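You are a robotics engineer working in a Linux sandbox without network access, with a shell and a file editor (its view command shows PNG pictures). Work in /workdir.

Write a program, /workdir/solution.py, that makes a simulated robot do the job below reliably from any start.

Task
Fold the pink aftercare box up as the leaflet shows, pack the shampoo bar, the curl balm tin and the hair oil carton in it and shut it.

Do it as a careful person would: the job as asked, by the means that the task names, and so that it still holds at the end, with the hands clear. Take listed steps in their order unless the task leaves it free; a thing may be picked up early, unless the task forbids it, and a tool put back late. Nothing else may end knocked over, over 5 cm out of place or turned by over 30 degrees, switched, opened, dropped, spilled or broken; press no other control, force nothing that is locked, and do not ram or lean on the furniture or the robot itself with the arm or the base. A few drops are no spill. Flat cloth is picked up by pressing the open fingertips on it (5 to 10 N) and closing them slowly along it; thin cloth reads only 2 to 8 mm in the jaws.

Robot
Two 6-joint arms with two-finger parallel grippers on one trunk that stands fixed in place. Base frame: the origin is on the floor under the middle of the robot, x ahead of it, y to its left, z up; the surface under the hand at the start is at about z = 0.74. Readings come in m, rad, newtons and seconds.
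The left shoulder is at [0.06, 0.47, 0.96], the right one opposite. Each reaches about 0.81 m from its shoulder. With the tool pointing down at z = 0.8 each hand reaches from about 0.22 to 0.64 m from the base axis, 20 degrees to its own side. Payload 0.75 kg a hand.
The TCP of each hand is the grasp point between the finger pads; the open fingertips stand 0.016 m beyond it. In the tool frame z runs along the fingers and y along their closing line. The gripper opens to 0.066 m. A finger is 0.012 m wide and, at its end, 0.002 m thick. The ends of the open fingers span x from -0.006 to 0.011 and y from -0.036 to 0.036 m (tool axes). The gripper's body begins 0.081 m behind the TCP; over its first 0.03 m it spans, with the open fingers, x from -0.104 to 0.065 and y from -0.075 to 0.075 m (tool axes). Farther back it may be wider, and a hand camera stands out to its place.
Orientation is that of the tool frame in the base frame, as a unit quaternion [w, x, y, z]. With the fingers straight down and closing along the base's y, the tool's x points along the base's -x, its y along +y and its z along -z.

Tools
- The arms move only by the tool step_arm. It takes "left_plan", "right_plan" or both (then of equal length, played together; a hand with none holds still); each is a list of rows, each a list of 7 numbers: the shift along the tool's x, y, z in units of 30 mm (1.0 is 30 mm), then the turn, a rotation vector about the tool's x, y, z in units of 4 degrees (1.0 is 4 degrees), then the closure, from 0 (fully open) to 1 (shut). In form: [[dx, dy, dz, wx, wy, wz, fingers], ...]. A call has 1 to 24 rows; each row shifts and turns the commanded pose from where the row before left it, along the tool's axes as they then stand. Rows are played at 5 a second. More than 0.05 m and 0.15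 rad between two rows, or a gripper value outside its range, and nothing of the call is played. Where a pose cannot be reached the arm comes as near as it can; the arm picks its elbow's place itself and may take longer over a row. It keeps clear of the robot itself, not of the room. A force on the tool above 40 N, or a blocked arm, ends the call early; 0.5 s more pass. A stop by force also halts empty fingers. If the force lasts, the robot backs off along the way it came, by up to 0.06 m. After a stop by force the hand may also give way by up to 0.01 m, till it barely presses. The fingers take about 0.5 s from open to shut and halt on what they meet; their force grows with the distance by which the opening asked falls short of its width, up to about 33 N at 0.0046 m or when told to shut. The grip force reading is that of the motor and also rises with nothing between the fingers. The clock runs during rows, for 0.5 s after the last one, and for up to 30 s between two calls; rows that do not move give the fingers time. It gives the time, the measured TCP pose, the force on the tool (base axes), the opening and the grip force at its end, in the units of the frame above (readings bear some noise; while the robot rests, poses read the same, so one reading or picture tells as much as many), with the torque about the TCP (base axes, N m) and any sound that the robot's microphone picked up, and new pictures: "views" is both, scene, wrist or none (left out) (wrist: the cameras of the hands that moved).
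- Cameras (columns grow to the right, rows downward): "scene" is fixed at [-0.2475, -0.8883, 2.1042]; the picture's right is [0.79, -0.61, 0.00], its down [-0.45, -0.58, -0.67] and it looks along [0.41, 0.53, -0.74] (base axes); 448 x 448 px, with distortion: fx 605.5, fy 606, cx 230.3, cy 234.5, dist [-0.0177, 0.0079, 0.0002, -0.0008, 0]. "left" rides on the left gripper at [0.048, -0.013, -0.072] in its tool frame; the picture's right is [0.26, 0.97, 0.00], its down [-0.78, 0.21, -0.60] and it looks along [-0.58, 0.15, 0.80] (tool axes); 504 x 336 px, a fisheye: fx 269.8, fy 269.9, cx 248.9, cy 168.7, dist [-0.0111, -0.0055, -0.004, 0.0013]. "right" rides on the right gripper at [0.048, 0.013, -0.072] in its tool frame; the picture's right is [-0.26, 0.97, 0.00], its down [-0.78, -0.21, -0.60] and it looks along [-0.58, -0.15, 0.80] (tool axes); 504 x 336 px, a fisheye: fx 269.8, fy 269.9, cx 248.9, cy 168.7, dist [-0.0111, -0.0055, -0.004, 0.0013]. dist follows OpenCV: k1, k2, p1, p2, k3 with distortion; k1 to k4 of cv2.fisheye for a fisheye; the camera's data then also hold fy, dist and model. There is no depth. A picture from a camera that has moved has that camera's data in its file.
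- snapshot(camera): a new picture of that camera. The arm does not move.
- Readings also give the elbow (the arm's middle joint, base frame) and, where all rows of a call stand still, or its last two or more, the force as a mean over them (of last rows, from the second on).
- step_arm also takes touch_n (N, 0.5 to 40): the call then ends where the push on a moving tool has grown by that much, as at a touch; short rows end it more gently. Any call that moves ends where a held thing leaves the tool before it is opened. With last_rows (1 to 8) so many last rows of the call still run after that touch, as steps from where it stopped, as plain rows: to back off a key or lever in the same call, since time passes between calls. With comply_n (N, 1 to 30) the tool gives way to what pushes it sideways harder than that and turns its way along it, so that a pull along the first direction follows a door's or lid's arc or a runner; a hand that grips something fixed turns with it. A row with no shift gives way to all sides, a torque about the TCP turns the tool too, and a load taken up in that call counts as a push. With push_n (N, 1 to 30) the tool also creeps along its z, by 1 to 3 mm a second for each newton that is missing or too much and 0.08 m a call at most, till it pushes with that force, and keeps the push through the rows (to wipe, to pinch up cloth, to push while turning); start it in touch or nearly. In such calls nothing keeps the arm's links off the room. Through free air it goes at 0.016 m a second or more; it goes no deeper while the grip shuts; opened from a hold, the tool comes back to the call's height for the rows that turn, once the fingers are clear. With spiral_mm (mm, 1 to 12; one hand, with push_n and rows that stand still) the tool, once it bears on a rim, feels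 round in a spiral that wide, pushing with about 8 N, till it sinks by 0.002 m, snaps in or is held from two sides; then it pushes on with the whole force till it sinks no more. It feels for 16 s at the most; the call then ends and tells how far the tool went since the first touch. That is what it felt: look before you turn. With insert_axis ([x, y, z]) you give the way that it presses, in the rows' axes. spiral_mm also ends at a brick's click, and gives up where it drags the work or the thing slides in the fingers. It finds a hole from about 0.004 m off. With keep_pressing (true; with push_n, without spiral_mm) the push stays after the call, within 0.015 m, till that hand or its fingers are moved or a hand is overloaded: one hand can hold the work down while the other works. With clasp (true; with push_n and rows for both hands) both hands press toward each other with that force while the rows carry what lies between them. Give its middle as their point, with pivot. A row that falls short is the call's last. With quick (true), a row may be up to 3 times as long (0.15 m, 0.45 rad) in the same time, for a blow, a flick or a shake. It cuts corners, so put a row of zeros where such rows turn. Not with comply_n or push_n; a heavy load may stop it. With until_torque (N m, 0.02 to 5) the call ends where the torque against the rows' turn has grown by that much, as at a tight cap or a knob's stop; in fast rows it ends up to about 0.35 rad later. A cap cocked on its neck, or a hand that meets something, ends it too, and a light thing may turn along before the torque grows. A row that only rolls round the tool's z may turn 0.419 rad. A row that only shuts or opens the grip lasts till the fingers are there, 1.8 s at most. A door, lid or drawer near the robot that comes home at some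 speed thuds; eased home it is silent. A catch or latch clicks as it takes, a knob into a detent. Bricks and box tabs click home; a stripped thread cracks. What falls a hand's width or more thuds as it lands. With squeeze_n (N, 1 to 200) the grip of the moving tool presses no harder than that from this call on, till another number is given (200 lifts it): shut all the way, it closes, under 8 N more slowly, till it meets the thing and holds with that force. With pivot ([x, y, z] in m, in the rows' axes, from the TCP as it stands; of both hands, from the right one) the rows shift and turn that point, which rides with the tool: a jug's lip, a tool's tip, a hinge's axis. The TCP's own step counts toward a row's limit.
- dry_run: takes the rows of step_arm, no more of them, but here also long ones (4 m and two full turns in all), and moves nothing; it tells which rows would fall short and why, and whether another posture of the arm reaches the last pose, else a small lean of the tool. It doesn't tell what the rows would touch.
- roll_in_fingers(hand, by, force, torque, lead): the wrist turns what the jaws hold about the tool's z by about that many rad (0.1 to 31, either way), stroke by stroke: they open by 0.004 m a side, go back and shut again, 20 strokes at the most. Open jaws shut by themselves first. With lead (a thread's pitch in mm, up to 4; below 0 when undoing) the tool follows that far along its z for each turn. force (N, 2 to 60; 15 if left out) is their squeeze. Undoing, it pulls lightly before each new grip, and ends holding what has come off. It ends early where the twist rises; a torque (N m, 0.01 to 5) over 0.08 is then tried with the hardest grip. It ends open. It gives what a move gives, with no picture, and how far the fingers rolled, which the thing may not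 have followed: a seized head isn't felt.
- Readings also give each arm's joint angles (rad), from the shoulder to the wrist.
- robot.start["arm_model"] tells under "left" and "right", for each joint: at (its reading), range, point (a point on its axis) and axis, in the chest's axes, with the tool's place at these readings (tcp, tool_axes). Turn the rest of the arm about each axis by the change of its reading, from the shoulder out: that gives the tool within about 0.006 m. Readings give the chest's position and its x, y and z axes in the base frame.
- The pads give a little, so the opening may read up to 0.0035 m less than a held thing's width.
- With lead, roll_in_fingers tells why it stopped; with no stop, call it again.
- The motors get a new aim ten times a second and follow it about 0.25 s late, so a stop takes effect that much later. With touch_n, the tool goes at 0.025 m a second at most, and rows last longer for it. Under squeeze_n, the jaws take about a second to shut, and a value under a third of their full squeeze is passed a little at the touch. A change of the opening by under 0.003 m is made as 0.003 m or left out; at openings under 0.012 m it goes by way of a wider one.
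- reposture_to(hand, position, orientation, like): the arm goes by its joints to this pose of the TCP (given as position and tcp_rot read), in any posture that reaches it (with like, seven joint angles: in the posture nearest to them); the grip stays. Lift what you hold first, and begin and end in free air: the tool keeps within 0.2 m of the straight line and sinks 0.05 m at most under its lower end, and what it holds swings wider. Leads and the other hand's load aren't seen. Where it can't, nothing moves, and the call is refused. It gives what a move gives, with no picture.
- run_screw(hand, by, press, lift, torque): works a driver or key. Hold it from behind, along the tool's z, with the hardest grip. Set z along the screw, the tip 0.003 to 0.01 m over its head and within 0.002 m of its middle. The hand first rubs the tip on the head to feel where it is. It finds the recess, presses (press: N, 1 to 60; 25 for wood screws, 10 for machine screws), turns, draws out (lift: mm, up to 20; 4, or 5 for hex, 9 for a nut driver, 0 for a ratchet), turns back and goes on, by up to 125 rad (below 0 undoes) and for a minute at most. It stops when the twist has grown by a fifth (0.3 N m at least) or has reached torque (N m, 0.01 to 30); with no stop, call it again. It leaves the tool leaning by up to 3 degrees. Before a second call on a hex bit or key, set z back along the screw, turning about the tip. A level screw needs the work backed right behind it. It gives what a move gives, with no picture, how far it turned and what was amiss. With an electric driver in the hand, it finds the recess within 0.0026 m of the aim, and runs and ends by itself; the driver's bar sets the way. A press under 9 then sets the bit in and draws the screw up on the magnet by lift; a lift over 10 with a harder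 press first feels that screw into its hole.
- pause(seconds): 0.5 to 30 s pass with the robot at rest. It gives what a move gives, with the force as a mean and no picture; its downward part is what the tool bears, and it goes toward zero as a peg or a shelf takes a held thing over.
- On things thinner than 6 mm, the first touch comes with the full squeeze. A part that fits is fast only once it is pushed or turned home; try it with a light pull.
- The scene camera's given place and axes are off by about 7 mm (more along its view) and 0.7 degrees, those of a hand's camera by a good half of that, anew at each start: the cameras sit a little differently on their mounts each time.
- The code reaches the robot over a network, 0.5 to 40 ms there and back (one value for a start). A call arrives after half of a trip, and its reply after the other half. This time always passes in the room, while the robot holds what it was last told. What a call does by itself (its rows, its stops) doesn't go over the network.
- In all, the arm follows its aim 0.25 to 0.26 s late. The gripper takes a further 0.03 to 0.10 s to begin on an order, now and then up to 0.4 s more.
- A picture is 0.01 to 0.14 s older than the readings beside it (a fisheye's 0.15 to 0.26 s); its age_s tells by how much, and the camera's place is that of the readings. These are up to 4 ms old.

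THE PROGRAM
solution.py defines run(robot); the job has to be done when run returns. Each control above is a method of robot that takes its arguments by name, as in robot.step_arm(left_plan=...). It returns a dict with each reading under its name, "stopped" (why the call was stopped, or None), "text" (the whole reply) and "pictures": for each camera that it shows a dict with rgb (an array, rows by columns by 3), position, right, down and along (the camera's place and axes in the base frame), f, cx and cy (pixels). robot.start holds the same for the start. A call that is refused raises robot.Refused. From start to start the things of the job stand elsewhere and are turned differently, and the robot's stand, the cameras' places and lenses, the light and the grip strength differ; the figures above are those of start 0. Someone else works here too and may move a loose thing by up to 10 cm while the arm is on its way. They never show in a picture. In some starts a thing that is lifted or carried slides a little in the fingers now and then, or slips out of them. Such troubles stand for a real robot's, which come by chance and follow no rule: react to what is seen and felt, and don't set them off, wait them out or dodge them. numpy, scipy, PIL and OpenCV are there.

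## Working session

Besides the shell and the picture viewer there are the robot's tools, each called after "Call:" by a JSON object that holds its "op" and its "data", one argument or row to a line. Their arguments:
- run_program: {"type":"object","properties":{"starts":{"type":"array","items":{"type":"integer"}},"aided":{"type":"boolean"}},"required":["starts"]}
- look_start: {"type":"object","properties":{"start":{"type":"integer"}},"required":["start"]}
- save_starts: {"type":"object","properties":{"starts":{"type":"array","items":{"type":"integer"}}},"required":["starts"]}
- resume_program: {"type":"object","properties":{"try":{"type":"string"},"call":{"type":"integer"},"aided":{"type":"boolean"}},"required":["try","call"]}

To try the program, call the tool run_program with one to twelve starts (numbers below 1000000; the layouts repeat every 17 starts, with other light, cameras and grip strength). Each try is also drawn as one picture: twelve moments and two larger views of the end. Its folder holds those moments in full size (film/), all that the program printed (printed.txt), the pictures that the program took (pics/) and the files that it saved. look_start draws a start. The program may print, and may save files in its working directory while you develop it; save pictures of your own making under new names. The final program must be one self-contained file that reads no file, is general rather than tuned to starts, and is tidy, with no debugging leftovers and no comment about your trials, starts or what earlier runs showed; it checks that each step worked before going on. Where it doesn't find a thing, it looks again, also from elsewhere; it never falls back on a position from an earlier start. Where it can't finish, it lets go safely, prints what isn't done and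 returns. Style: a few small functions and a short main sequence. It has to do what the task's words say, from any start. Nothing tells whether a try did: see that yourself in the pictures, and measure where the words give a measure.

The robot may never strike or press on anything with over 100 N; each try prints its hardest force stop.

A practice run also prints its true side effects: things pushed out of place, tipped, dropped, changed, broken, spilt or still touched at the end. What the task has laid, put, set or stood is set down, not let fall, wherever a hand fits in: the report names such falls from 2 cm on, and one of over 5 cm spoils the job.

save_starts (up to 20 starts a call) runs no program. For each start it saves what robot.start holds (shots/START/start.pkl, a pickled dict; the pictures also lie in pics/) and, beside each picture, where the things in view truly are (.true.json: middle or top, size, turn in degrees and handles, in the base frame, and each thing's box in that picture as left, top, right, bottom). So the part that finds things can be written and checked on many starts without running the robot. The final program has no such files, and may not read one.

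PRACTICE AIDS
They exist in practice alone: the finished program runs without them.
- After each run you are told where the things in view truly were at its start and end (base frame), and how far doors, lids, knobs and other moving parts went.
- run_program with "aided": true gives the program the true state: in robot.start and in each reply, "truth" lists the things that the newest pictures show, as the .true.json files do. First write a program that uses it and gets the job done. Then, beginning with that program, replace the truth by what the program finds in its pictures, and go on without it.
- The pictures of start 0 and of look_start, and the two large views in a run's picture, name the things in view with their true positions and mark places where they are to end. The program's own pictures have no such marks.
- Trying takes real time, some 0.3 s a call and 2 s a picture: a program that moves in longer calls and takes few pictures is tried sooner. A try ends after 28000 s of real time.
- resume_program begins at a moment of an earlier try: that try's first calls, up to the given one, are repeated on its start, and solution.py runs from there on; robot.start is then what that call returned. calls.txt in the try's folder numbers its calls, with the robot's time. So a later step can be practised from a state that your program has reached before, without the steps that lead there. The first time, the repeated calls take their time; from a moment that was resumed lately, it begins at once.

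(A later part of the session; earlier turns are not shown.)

```bash
cd /workdir && ls dev && wc -l dev/p*.py dev/dbg.py
```

```text
bak
base0.py
bench.py
bundle.py
clear.py
curl.txt
dbg.py
errm.py
exp_base.py
fake.py
film.py
fing.py
fing2.py
flap.txt
flatfit.py
fric.py
fric2.py
fric3.py
fric4.py
fric5.py
fric6.py
fric7.py
gl.py
kin.py
lg
ltag.txt
mk.sh
p1_arm.py
p2_box.py
p3_see.py
p4_job.py
plot.py
rel.txt
run.txt
show.py
srch.py
top.py
top2.py
u.py
v.py
  279 dev/p1_arm.py
   55 dev/p2_box.py
  315 dev/p3_see.py
  758 dev/p4_job.py
   14 dev/plot.py
   96 dev/dbg.py
 1517 total
```

```bash
cd /workdir/dev && cat p1_arm.py p2_box.py
```

```text
"""Folds the pink mailer box, packs the three goods and shuts the lid."""
from contextlib import suppress
from itertools import product

import cv2
import numpy as np
from scipy.spatial.transform import Rotation

MM = 1e-3
JOINTS = [0, 1, 3, 4, 5, 6]
OPEN = 0.066
ELBOW_MIN = 0.55
TABLE = 0.74
TIP = np.array([3.4, 0.0, 15.65]) * MM
DOWN = np.diag([-1.0, 1.0, -1.0])


def rotv(v):
    return cv2.Rodrigues(np.asarray(v, float))[0]


def logr(R):
    return Rotation.from_matrix(R).as_rotvec()


def rx(deg):
    return rotv([np.radians(deg), 0, 0])


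def ry(deg):
    return rotv([0, np.radians(deg), 0])


def rz(deg):
    return rotv([0, 0, np.radians(deg)])


def frame(R, p):
    T = np.eye(4)
    T[:3, :3], T[:3, 3] = R, p
    return T


def motion(numbers):
    return frame(rotv(numbers[3:6]), numbers[:3])


def apply(T, points):
    return np.asarray(points) @ T[:3, :3].T + T[:3, 3]


def blend(A, B, s):
    R = A[:3, :3] @ rotv(s * logr(A[:3, :3].T @ B[:3, :3]))
    return frame(R, (1 - s) * A[:3, 3] + s * B[:3, 3])


def gap(A, B):
    return np.linalg.norm(A[:3, 3] - B[:3, 3]), np.linalg.norm(logr(A[:3, :3].T @ B[:3, :3]))


class Mishap(Exception):
    """A step did not go as planned."""


class OutOfReach(Mishap):
    """An arm was asked for a pose that it cannot take."""


class Arm:
    """One arm: its kinematics, its calibration and what its motors were last told."""

    STIFFNESS = np.array([62, 290, 220, 40, 85, 12])
    SAG = np.array([0, 23, 20, 45, 45, 0]) * 1e-3
    DRAG = np.array([2, 2, 2, 2, 2, 0]) * 1e-3
    LOAD_DRAG = np.array([0, 12, 11, 30, 30, 0]) * 1e-3

    def __init__(self, robot, name):
        self.robot, self.name = robot, name
        model = robot.start["arm_model"][name]
        chest = np.array(robot.start["chest position"])
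        self.at = np.array(model["at"])[JOINTS]
        self.range = np.array(model["range"])[JOINTS]
        self.points = np.array(model["point"])[JOINTS] + chest
        axes = np.array(model["axis"])[JOINTS]
        self.axes = axes / np.linalg.norm(axes, axis=1, keepdims=True)
        self.home = frame(Rotation.from_matrix(np.array(model["tool_axes"]).T).as_matrix(), model["tcp"] + chest)
        reach = self.points[4] - self.points[0]
        self.heading = np.arctan2(reach[1], reach[0])
        self.correct(np.zeros(15))
        self.clicks = 0
        self.read(robot.start)
        picture = robot.start["pictures"][name]
        axes = Rotation.from_matrix(np.c_[picture["right"], picture["down"], picture["along"]]).as_matrix()
        self.mount = np.linalg.inv(self.chain(self.q)[0]) @ frame(axes, picture["position"])
        self.width, self.carrying = min(self.opening, OPEN), False
        self.forget()

    def correct(self, errors):
        """Set the errors of the six joints' readings, of the arm's foot and of the camera's mount."""
        self.errors, self.offset, self.shift = errors, errors[:6], errors[6:9]

    def forget(self):
        self.aim, self.told = self.q.copy(), self.q.copy()
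        self.bias, self.way, self.push = np.zeros(6), np.zeros(6), np.zeros(3)

    def chain(self, q):
        T, points, axes = np.eye(4), [], []
        for point, axis, angle in zip(self.points, self.axes, q - self.at):
            points.append(apply(T, point))
            axes.append(T[:3, :3] @ axis)
            R = rotv(axis * angle)
            T = T @ frame(R, point - R @ point)
        return T @ self.home, np.array(points), np.array(axes)

    def tip(self, q=None):
        """True pose of the point midway between the fingertips."""
        T = self.chain((self.q if q is None else q) + self.offset)[0]
        return frame(T[:3, :3], apply(T, TIP) + self.shift)

    def camera(self, q):
        return self.tip(q) @ frame(np.eye(3), -TIP) @ self.mount @ motion(self.errors[9:])

    def solve(self, tip, q):
        """Joint readings near q that put the fingertips at a true pose, and by how much they miss it."""
        goal = apply(tip, -TIP) - self.shift
        for _ in range(60):
            now, points, axes = self.chain(q + self.offset)
            miss = np.r_[goal - now[:3, 3], 0.2 * logr(tip[:3, :3] @ now[:3, :3].T)]
            if np.abs(miss).max() < 2e-5:
                break
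            J = np.r_[np.cross(axes, now[:3, 3] - points).T, 0.2 * axes.T]
            step = J.T @ np.linalg.solve(J @ J.T + 2e-5 * np.eye(6), miss)
            q = q + step * min(1, 0.3 / np.abs(step).max())
            q = np.clip(q, self.range[:, 0] + 0.05, self.range[:, 1] - 0.05)
            q[2] = max(q[2], ELBOW_MIN)
        return q, np.linalg.norm(miss)

    def read(self, reply):
        q = np.array(reply[self.name + "_joint angles"])[JOINTS]
        tcp, points, axes = self.chain(q)
        J = np.cross(axes, tcp[:3, 3] - points).T
        miss = reply[self.name + "_position"] - tcp[:3, 3]
        self.q = q + J.T @ np.linalg.solve(J @ J.T + 0.02 * np.eye(3), miss)
        self.force = np.array(reply[self.name + "_ft_force"])
        self.opening = reply[self.name + "_width"]
        self.clicks += str(reply.get("heard")).count("click")
        self.reply = reply

    def lead(self, q, push):
        """Motor aim that holds the joints at q against sag and friction while the fingertips push."""
        tcp, points, axes = self.chain(q)
        masses = ((points[2], 2, 0.5), (points[4], 4, 0.5), (apply(tcp, [0, 0, -0.1]), 6, 1.0))
        load = sum(m * (np.arange(6) < n) * np.cross(axes, points - p)[:, 2] for p, n, m in masses)
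        self.way = np.clip(self.way + (q - self.aim) / 3e-3, -1, 1)
        if push[2] < 0:
            self.way[1:3] = 1, 0
        self.aim = q
        effort = np.cross(axes, apply(tcp, TIP) - points) @ push / self.STIFFNESS
        return q + self.way * (self.DRAG + self.LOAD_DRAG * np.abs(load)) - self.SAG * load + self.bias + effort

    def row(self, told, width):
        step = np.linalg.inv(self.chain(self.told)[0]) @ self.chain(told)[0]
        self.told, self.width = told, width
        row = (*step[:3, 3] / 0.03, *np.degrees(logr(step[:3, :3])) / 4, np.clip(1 - width / OPEN, 0, 1))
        return [float(v) for v in row]

    def play(self, orders, **options):
        """Send (motor aim, opening) orders. Card that slides off a fingertip is no reason to stop."""
        while orders:
            rows, done = [], []
            for i, (told, width) in enumerate(orders):
                length, turn = gap(self.chain(self.told)[0], self.chain(told)[0])
                n = int(max(length / 0.045, turn / 0.135)) + 1
                if len(rows) + n > 24:
                    break
                rows += [self.row(q, width) for q in np.linspace(self.told, told, n + 1)[1:]]
                done += [i] * (n - 1) + [i + 1]
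            self.read(self.robot.step_arm(**{self.name + "_plan": rows}, **options))
            stop = self.reply["stopped"]
            if stop and "left the tool" in stop and not self.carrying:
                self.told = self.q.copy()
                orders = orders[max(done[int(stop.split()[3]) - 1] - 1, 0):]
            elif stop:
                self.forget()
                self.width = min(self.opening, OPEN)
                raise Mishap(stop)
            else:
                orders = orders[done[-1]:]

    def route(self, goals, step, slack=0.004):
        """Joint angles and jaw openings, row by row, through (tip pose, opening) goals."""
        route, q, width = [], self.aim, self.width
        for goal, new_width in goals:
            start = self.tip(q)
            length, turn = gap(start, goal)
            n = int(max(length / step, turn / min(5 * step, 0.12))) + 1
            for s in np.arange(1, n + 1) / n:
                q, miss = self.solve(blend(start, goal, s), q)
                route.append((q, width + s * (new_width - width)))
            if miss > slack:
                raise OutOfReach("the %s hand does not reach" % self.name)
            width = new_width
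        return route

    def follow(self, route, push=(0, 0, 0), wait=0, **options):
        before, self.push, orders = self.push, np.array(push, float), []
        for i, (q, width) in enumerate(route):
            s = min(1, (i + 1) / min(3, len(route)))
            orders.append((self.lead(q, before + s * (self.push - before)), width))
        self.play(orders + orders[-1:] * wait, **options)

    def go(self, goals, step=0.02, **options):
        self.follow(self.route(goals, step), **options)

    def grip(self, width, squeeze=200, wait=4):
        self.follow([(self.aim, width)], self.push, wait, squeeze_n=squeeze)

    def trim(self, most=0.012, share=0.8):
        """Take the miss of the last move into account in the next ones."""
        self.bias = np.clip(self.bias + share * (self.aim - self.q), -most, most)

    def press(self, newtons):
        """Push down where the fingertips stand, correcting by the force that is felt."""
        push = np.array([0.0, 0.0, -newtons])
        for _ in range(3):
            self.follow([(self.aim, self.width)], push, wait=3)
            if abs(self.force[2] - newtons) < 3:
                break
            push[2] = np.clip(push[2] + 0.8 * (self.force[2] - newtons), -newtons - 10, -1)

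    def posture(self, tips, spare=0.0):
        """Joint angles, elbow up and wrist unflipped, for a run of tip poses; None where it is out of reach."""
        away = tips[0][:2, 3] - self.points[0][:2]
        waist = self.at[0] + self.axes[0][2] * (np.arctan2(away[1], away[0]) - self.heading)
        for roll in (0.0, 2.0, -2.0):
            q, run = np.array([waist, 0.4, 1.5, 0.0, 1.2, roll]), []
            for tip in tips:
                q, miss = self.solve(tip, q)
                if miss > MM or q[4] < 0.1 or abs(q[5]) > self.range[5, 1] - 0.05 - spare:
                    break
                run.append(q)
            else:
                return np.array(run)
        return None

    def travel(self, tip, width, clear, **options):
        """Go through free air, at least at height clear, to a tip pose."""
        lifted = [T.copy() for T in (self.tip(self.aim), tip)]
        for T in lifted:
            T[2, 3] = max(T[2, 3], clear)
        run = self.posture([lifted[1], tip])
        if run is None:
            raise OutOfReach("the %s hand does not reach" % self.name)
        if self.tip()[2, 3] < clear - 0.01:
            self.follow(self.route([(lifted[0], self.width)], 0.035, slack=0.1))
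        self.swing(run[0])
        self.go([(tip, width)], 0.03, squeeze_n=200, **options)

    def swing(self, q):
        """Go by the joints to a posture; the motors' aim is then known anew."""
        self.forget()
        self.told = self.lead(q, self.push)
        T = self.chain(self.told)[0]
        x, y, z, w = Rotation.from_matrix(T[:3, :3]).as_quat()
        self.read(self.robot.reposture_to(hand=self.name, position=T[:3, 3].tolist(), orientation=[w, x, y, z],
                                          like=np.insert(self.told, 2, 0).tolist()))


def together(*moves):
    """Move both hands at once; each move is an arm and its (tip pose, opening) goals, one to a row."""
    plans = {arm.name + "_plan": [arm.row(arm.lead(q, arm.push), width) for q, width in arm.route(goals, 1)]
             for arm, goals in moves}
    reply = moves[0][0].robot.step_arm(**plans)
    for arm, _ in moves:
        arm.read(reply)
        if reply["stopped"]:
            arm.forget()
    if reply["stopped"]:
        raise Mishap(reply["stopped"])


CARD = 3.0
HINGES = {  # panel: parent, a point of its crease on the flat blank (mm), the direction in which it runs out
    "right side": ("base", (81.5, 0), 0),
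    "left side": ("base", (-81.5, 0), 180),
    "right front ear": ("right side", (81.5, -73.2), -90),
    "right back ear": ("right side", (81.5, 73.2), 90),
    "left front ear": ("left side", (-81.5, -73.2), -90),
    "left back ear": ("left side", (-81.5, 73.2), 90),
    "front wall": ("base", (0, -76.5), -90),
    "wall top": ("front wall", (0, -125.7), -90),
    "inner wall": ("wall top", (0, -132.6), -90),
    "back wall": ("base", (0, 76.5), 90),
    "lid": ("back wall", (0, 125.7), 90),
    "right lid wing": ("lid", (77, 197), 0),
    "left lid wing": ("lid", (-77, 197), 180),
    "lid flap": ("lid", (0, 268.6), 90),
}
OUTLINES = [  # convex pieces of the blank (mm); those that the table leaves out are their mirror images
    ("base", [(81.5, -76.5), (81.5, 76.5)]),
    ("front wall", [(82.7, -125.7), (82.7, -76.5)]),
    ("wall top", [(79.5, -132.6), (79.5, -125.7)]),
    ("inner wall", [(76, -179.1), (78.7, -132.6)]),
    ("back wall", [(81.8, 76.5), (81.8, 125.7)]),
    ("lid", [(77, 125.7), (77, 268.6)]),
    ("lid flap", [(72.8, 268.6), (61, 309.5)]),
    ("inner wall", [(28, -179.1), (29, -182.2), (60, -182.2), (61, -179.1)]),
    ("right side", [(81.5, -73.2), (130.8, -73.2), (130.8, 73.2), (81.5, 73.2)]),
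    ("right front ear", [(84.5, -73.2), (84.5, -133), (118, -133.7), (127.6, -115), (128.8, -73.2)]),
    ("right back ear", [(84.5, 73.2), (128.8, 73.2), (128.9, 110), (119.6, 129), (84.5, 130.2)]),
    ("right lid wing", [(77, 131.1), (91.7, 136.4), (104.7, 151.2), (118.4, 176), (118.4, 246.5), (77, 262.5)]),
]


class Box:
    """Where the blank lies and how far each crease is folded (degrees)."""

    def __init__(self, x, y, yaw):
        self.x, self.y, self.yaw = x, y, yaw
        self.fold = dict.fromkeys(HINGES, 0.0)

    def panel(self, name, fold=None):
        """Takes points of the flat blank (m, z up from its underside) to where this panel has them."""
        if name == "base":
            return frame(rz(self.yaw), [self.x, self.y, TABLE])
        parent, point, heading = HINGES[name]
        point = np.array([*point, CARD / 2]) * MM
        R = rz(heading) @ ry(-{**self.fold, **(fold or {})}[name]) @ rz(-heading)
        return self.panel(parent, fold) @ frame(R, point - R @ point)

    def crease(self, name, fold=None):
        """Frame on a crease: x runs out along the unfolded panel, y along the crease, z to the inside."""
        parent, point, heading = HINGES[name]
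        return self.panel(parent, fold) @ frame(rz(heading), np.array([*point, CARD / 2]) * MM)
```

```bash
cd /workdir/dev && sed -n 1,400p p4_job.py
```

```text
def pointing(heading, tilt, roll=0):
    """Tool axes for fingers that lean by tilt so as to point along heading (degrees)."""
    return rz(heading) @ ry(-tilt) @ rz(roll) @ DOWN


def across(F, u, w, tilt, width=0.0, v=0.0, flip=1):
    """Tip pose for jaws that close across the crease F and lean inward by tilt, the inner tip at u, v, w (mm)."""
    R = ry(-tilt)
    return F @ frame(R @ rz(-90 * flip) @ DOWN, (np.array([u, v, w]) + R @ [width / 2, 0, 0]) * MM)


def behind(F, point, width, v, flip):
    """Goal for jaws that lean away from the crease F, the outer tip at a point (u, w in mm)."""
    return across(F, point[0] - 0.743 * width, point[1] + 0.669 * width, -42, width, v, flip), width * MM


def wall_point(angle, along, off=0.0):
    """Place (u, w in mm) of a point at a distance along a panel that stands at an angle, off its middle plane."""
    a = np.radians(angle)
    return np.array([along * np.cos(a) + off * np.sin(a), along * np.sin(a) - off * np.cos(a)])


def raised(T, height):
    return frame(np.eye(3), [0, 0, height]) @ T


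def backed(T, distance):
    return T @ frame(np.eye(3), [0, 0, -distance])


class Job:
    """The two arms, the box as last seen, and the moves that all steps share."""

    def __init__(self, robot):
        self.left, self.right = Arm(robot, "left"), Arm(robot, "right")
        self.box = Box(*self.left.tip()[:2, 3], 0)
        self.focus, self.first_y, self.spots = 0, None, {}

    def on_box(self, point, R=DOWN):
        return self.box.panel("base") @ frame(R, np.array(point, float) * MM)

    def latched(self):
        return self.left.clicks + self.right.clicks > 0

    def travel(self, arm, tip, width, **options):
        poses = placed(self.box)[BLANK.piece]
        top = ((poses[:, 2, :3] * BLANK.points).sum(1) + poses[:, 2, 3]).max()
        arm.travel(tip, width, max(TABLE + 0.09, top + 0.035), **options)

    def hover(self, arm, tip, width):
        """Go to a pose near the box and see that the box is still where it was."""
        self.travel(arm, tip, width, wait=2, views="wrist")
        log_glance(View(arm, (self.box.x, self.box.y)))

    def alight(self, arm, tip, width, heights=(22, 8)):
        """Come straight down on a pose, trimming the arm's error on the way."""
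        self.hover(arm, raised(tip, 60 * MM), width)
        for height in heights:
            arm.go([(raised(tip, height * MM), width)], 0.015)
            arm.trim()
        arm.go([(tip, width)], 0.004)

    def close_in(self, arm, tip, width):
        """Come to a pose along the fingers, trimming the arm's error on the way."""
        self.hover(arm, backed(tip, 0.075), width)
        arm.go([(backed(tip, 0.035), width)], 0.015)
        arm.trim()
        arm.go([(tip, width)], 0.008)

    def hold_down(self, arm, point, R, newtons):
        self.alight(arm, self.on_box(point, R), 0, heights=(10,))
        arm.press(newtons)
        log("holds", arm)

    def park(self, arm):
        if arm is self.left:
            self.travel(arm, self.on_box((-20, 270, 240), pointing(-90, 0)), OPEN)
        else:
            self.travel(arm, frame(DOWN, [0.36, -0.4, TABLE + 0.22]), OPEN)

    def picture(self, arm, target, heading, tilt, roll, distance):
        """Picture a point from a distance, just clear of the fingertips; tilt further where the reach asks for it."""
        for more in (0, 10, 20, 30):
            R = pointing(heading, tilt + more, roll)
            tip = frame(R, target - R @ (distance * unit(np.array([-0.4, 0, 1])) + [0.045, 0, -0.088]))
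            with suppress(OutOfReach):
                self.travel(arm, tip, OPEN, wait=2, views="wrist")
                return View(arm, target)
        raise OutOfReach("the %s hand's camera does not get there" % arm.name)

    def look(self, *creases):
        """Picture the box from two sides and measure it anew; look again from farther off if that fails."""
        for distance, names in ((0.31, creases), (0.38, HINGES), (0.26, HINGES)):
            target = self.on_box((-10, self.focus, 30))[:3, 3]
            target[:2] = np.clip(target[:2], (0.35, -0.02), (0.46, 0.45))
            views = [self.picture(self.left, target, heading, 0, 0, distance) for heading in (0, -90)]
            if fit_box(views, self.box, names) > 0.5:
                return
        raise Mishap("the box is not to be made out")

    def release(self):
        """Open both hands a little and draw them out of whatever they touch."""
        for arm in (self.left, self.right):
            here, width = arm.tip(), min(OPEN, arm.opening + 0.012)
            if here[2, 3] < TABLE + 0.18:
                with suppress(Mishap):
                    arm.go([(here, width)], wait=3, squeeze_n=200)
                    arm.go([(backed(here, 0.01), width), (backed(here, 0.07), width)], 0.012)
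            arm.carrying = False
        self.park(self.right)

    def attempt(self, what, done, act, creases=(), tries=3):
        """Act and look till a step is done."""
        for _ in range(tries):
            if done():
                return
            try:
                act()
            except Mishap as trouble:
                print(what, "-", trouble)
                self.release()
            self.look(*creases)
        if not done():
            raise Mishap(what)

    def fold(self, name, least, act, also=(), tries=3):
        self.attempt("folding the " + name, lambda: self.box.fold[name] >= least, lambda: act(self, name), (name, *also), tries)


TOURS = {  # point along the blank (mm), heading, tilt, roll, distance
    "left": ((120, 0, 20, -90, 0.34), (0, -90, 20, 180, 0.24), (0, -90, 40, 90, 0.34), (120, -90, 40, 180, 0.24),
             (120, 90, 20, -90, 0.24), (120, 180, 20, 90, 0.24)),
    "right": ((-70, 90, 20, -90, 0.34), (-70, 90, 40, 180, 0.24), (0, 90, 40, 0, 0.34), (-70, 90, 40, 0, 0.34),
              (0, 90, 40, 90, 0.34), (-70, 45, 20, 90, 0.34)),
}


def find_blank(job):
    for y in (job.box.y + 0.05, 0.25, -0.05):
        job.box = Box(0.42, y, 0)
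        if pair_roughly(job.picture(job.left, np.array([0.4, y, TABLE]), 0, 0, 0, 0.4), job.box):
            return
    raise Mishap("finding the blank")


def learn_errors(job, arm):
    """Picture the flat blank from all round to learn where the arm's fingertips and camera truly are."""
    for _ in range(3):
        pairs = []
        for along, *viewpoint in TOURS[arm.name]:
            with suppress(Mishap):
                view = job.picture(arm, job.on_box((-20, along, 0))[:3, 3], *viewpoint)
                misses = pair_roughly(view, Box(job.box.x, job.box.y, job.box.yaw))
                pairs += [(view, misses)] * bool(misses)
        if len(pairs) >= 4 and calibrate(arm, job.box, pairs, 0.05 if arm is job.left else 1e-4) < 0.8:
            return
        arm.correct(np.zeros(15))
        if arm is job.left:
            find_blank(job)
        else:
            job.park(arm)
            job.look()
            job.park(job.left)
    raise Mishap("measuring the %s arm against the blank" % arm.name)


def shove(job, x, y):
    """Press a hand on each end of the flat blank and slide it to a place, square to the robot."""
    start, end, paths = job.box.panel("base"), frame(np.eye(3), [x, y, TABLE]), []
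    for arm, point, R in ((job.left, (40, 180, CARD), pointing(-40, 10)), (job.right, (-45, -150, CARD), pointing(55, 31))):
        job.hold_down(arm, point, start[:3, :3].T @ R, 11)
        paths.append((arm, [(frame(R, apply(blend(start, end, s), np.array(point) * MM)), 0) for s in np.arange(1, 21) / 20]))
    together(*paths)
    for keep in (1, 1, 0):
        for arm, _ in paths:
            log("slid", arm)
            arm.trim(0.04 * keep, 1)
        together(*[(arm, path[-1:] * 2) for arm, path in paths])
    job.box.x, job.box.y, job.box.yaw = x, y, 0
    let_go(job.right)
    job.park(job.right)
    let_go(job.left)


def carry(job, x, y):
    """Take the box by its standing right side and set it at a place, square to the robot."""
    arm, box = job.left, job.box

    def grasp(u=0.0, height=27.0):
        return across(box.crease("right side"), u, height, 0)

    job.alight(arm, grasp(wall_point(box.fold["right side"], 40)[0]), 40 * MM, heights=(30,))
    arm.grip(0, 15, wait=6)
    box.x, box.y, box.yaw = x, y, 0
    arm.go([(grasp(0, 28), 0)], 0.012)
    arm.trim()
    arm.go([(grasp(), 0)], wait=1)
    log("carried", arm)
    arm.go([(grasp(), 0.02), (grasp(0, 32), 0.036), (grasp(0, 90), 0.04)], 0.015, squeeze_n=200)


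def bring(job, x, y, within=0.014):
    box = job.box
    move = carry if box.fold["right side"] > 60 else shove
    job.attempt("moving the box into reach", lambda: max(abs(box.x - x), abs(box.y - y)) < within and abs(box.yaw) < 5,
                lambda: move(job, x, y), tries=4)


def centre(job, within=0.014):
    """Bring the blank where both hands reach it, no nearer to the tray than it lay."""
    bring(job, 0.39 if job.box.fold["right side"] > 60 else 0.378, max(0.17, job.first_y), within)


def get_ready(job):
    """Measure both arms against the blank, till that was done with the blank lying still where it is to be folded."""
    job.park(job.right)
    find_blank(job)
    for _ in range(5):
        learn_errors(job, job.left)
        x, y, job.first_y = job.box.x, job.box.y, job.first_y or job.box.y
        job.park(job.left)
        learn_errors(job, job.right)
        job.park(job.right)
        job.look()
        centre(job)
        if np.hypot(job.box.x - x, job.box.y - y) < 0.004:
            return
    raise Mishap("measuring the arms against the blank")


class Lever:
    """One fingertip stands inside a crease and holds the blank while the other works the flap (mm, degrees)."""

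    def __init__(self, job, F, length, angle, flip, v=0, farthest=33):
        self.job, self.arm, self.F, self.length, self.v, self.flip = job, job.left, F, length, v, flip
        self.rise = length * np.sin(np.radians(angle))
        self.inside = min(59 - length * np.cos(np.radians(angle)) - CARD / 2 * self.rise / length, farthest)
        self.lean = -1.8 if angle < 12 else 1

    def __enter__(self):
        self.job.alight(self.arm, self.pose(self.lean, 66), OPEN)
        return self

    def __exit__(self, *_):
        self.upright(2)
        self.arm.go([(self.pose(2, 66, 6), OPEN), (self.pose(2, 66, 60), OPEN)], 0.015)
        log("off", self.arm)

    def pose(self, lean, opening, lift=0.0):
        return across(self.F, -self.inside, CARD / 2 + lift, lean, opening, self.v, self.flip)

    def span(self, lean):
        """Jaw opening at which the flap's edge stays where the outer finger caught it."""
        t = np.radians(lean)
        return np.sqrt(max(self.length ** 2 - (self.rise + self.inside * np.sin(t)) ** 2, 0)) + self.inside * np.cos(t)

    def catch(self, press, squeeze):
        self.arm.press(press)
        self.arm.grip((self.span(0) - 7) * MM, squeeze, wait=6)
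        log("caught", self.arm, 1)

    def rock(self, lean, **options):
        slack = self.arm.opening / MM - self.span(self.lean)
        leans = np.linspace(self.lean, lean, 2 + int(abs(lean - self.lean) / 3.5))[1:]
        goals = [(self.pose(a, self.span(a) + slack), (self.span(a) + slack - 5) * MM) for a in leans]
        self.lean = lean
        self.arm.go(goals, 0.024, push=self.arm.push, **options)
        log("rock %d" % lean, self.arm, 1)

    def jaws(self, lean, opening, step=0.012, **options):
        self.lean = lean
        self.arm.go([(self.pose(lean, opening), opening * MM)], step, **{"push": self.arm.push, **options})
        log("jaws %d %d" % (lean, opening), self.arm, 1)

    def upright(self, lean):
        self.jaws(self.lean, min(66, self.arm.opening / MM + 4), push=(0, 0, -8), squeeze_n=200)
        self.arm.go([(self.pose(0.6 * self.lean, 58), 58 * MM), (self.pose(lean, 66), OPEN)], 0.01, push=self.arm.push)
        self.lean = lean

    def close(self):
        """Close the jaws step by step; tells whether they came all the way."""
        while self.arm.opening > 11 * MM:
            opening = max(self.arm.opening / MM - 10, 6)
            self.jaws(42, opening, 0.002, squeeze_n=10)
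            if self.arm.opening / MM > opening + 4:
                return self.arm.opening < 25 * MM
        return True

    def lift(self, first=14):
        """Catch a low flap by its edge and rock it up: a little at first, so that the second catch is sure."""
        if self.rise < 5:
            self.catch(23, 15)
            self.rock(first)
            self.rock(2)
            self.jaws(-1.5, min(66, self.arm.opening / MM + 6), 0.003, squeeze_n=200)
        if self.rise < 0.33 * self.length:
            self.catch(19, 9)
            self.rock(16)
            self.rock(32)
            self.rock(44, squeeze_n=8)
            self.upright(0)
            self.rise = 0.42 * self.length

    def fold(self):
        for _ in range(2):
            if self.rise < 0.75 * self.length:
                self.catch(19, 9)
                for lean in (16, 30, 42):
                    self.rock(lean)
            else:
                self.arm.press(19)
                self.jaws(20, 54, squeeze_n=10)
                self.jaws(42, 34)
            if self.close():
                return
            self.upright(0)
            self.rise = 0.62 * self.length

    def flatten(self, lean, openings):
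        """Push a standing flap nearly flat and hold it there, so that it springs back only to about square."""
        self.arm.press(17)
        self.jaws(lean / 2, 64, squeeze_n=15)
        self.jaws(lean, 55)
        for opening in openings:
            self.jaws(lean, opening, 0.003)
        self.arm.follow([(self.arm.aim, self.arm.width)], self.arm.push, wait=8)
        log("flat", self.arm)


def raise_side(job, name):
    angle = job.box.fold[name]
    centre(job, 0.014 if angle < 12 else 0.04)
    with Lever(job, job.box.crease(name), 49.3, angle, 1 if "right" in name else -1) as lever:
        lever.lift()
        lever.fold()
    job.box.fold[name] = min(angle + 45, 76)


def set_side(job, name):
    centre(job, 0.04)
    with Lever(job, job.box.crease(name), 49.3, job.box.fold[name], 1 if "right" in name else -1, farthest=46) as lever:
        lever.flatten(34, (26, 19, 0.3 * lever.inside))
    job.box.fold[name] = 85


def fold_sides(job):
    for side in ("right", "left"):
        ears = side + " front ear", side + " back ear"
        job.fold(side + " side", 66, raise_side, tries=6)
        job.fold(side + " side", 81.5, set_side, ears, tries=4)


def pinch_ear(job, name):
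    """Take an ear from above and turn it far past square, while the right hand holds the blank down."""
    arm, side, first = job.left, HINGES[name][0], job.box.fold[name]
    right = side == "right side"
    if not job.right.push.any():
        centre(job)
        job.hold_down(job.right, (-60 if right else 60, -168, 6), pointing(62, 32), 8)
    up, F = 1 if right == ("back" in name) else -1, job.box.crease(name, {side: 88})
    slant, peak = {"left front ear": (28, 165), "right front ear": (10, 165)}.get(name, (0, 170))

    def pose(angle, height=35):
        R = ry(-angle) @ rx(90 * up) @ ry(-slant * np.clip((140 - angle) / 70, 0, 1)) @ rz(180 * right) @ DOWN
        return F @ frame(R, ry(-angle) @ [46 * MM, -up * height * MM, 0])

    job.alight(arm, pose(first), 40 * MM, heights=(30,))
    arm.grip(0, 15, wait=6)
    log("pinched", arm)
    arm.go([(pose(a), 0) for a in np.linspace(first, peak, 10)[1:]], 0.024, wait=8)
    log("turned", arm)
    arm.go([(pose(a), 0) for a in (148, 130, 112, 94)], 0.024)
    arm.go([(pose(92), 0.016), (pose(92, 40), 0.02), (pose(92, 80), 0.03)], 0.015, squeeze_n=200)
    job.box.fold[name] = 88


def let_go(arm, height=0.08):
    here = arm.tip(arm.aim)
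    arm.go([(raised(here, 0.006), arm.width), (raised(here, height), arm.width)], 0.03)


def fold_ears(job):
    for side in ("right", "left"):
        job.fold(side + " front ear", 78, pinch_ear, tries=4)
        job.fold(side + " back ear", 86.5, pinch_ear, tries=4)
        let_go(job.right)
        job.park(job.right)


FRONT = "front wall", "wall top", "inner wall"


def lift_front(job):
    centre(job, 0.02)
    F = job.box.crease("wall top", {"front wall": 0}) @ frame(np.eye(3), [3.45 * MM, 0, 0])
    with Lever(job, F, 50, job.box.fold["wall top"] + job.box.fold["inner wall"], -1) as lever:
        lever.lift(24)
    job.box.fold.update({"wall top": 9, "inner wall": 4})
```

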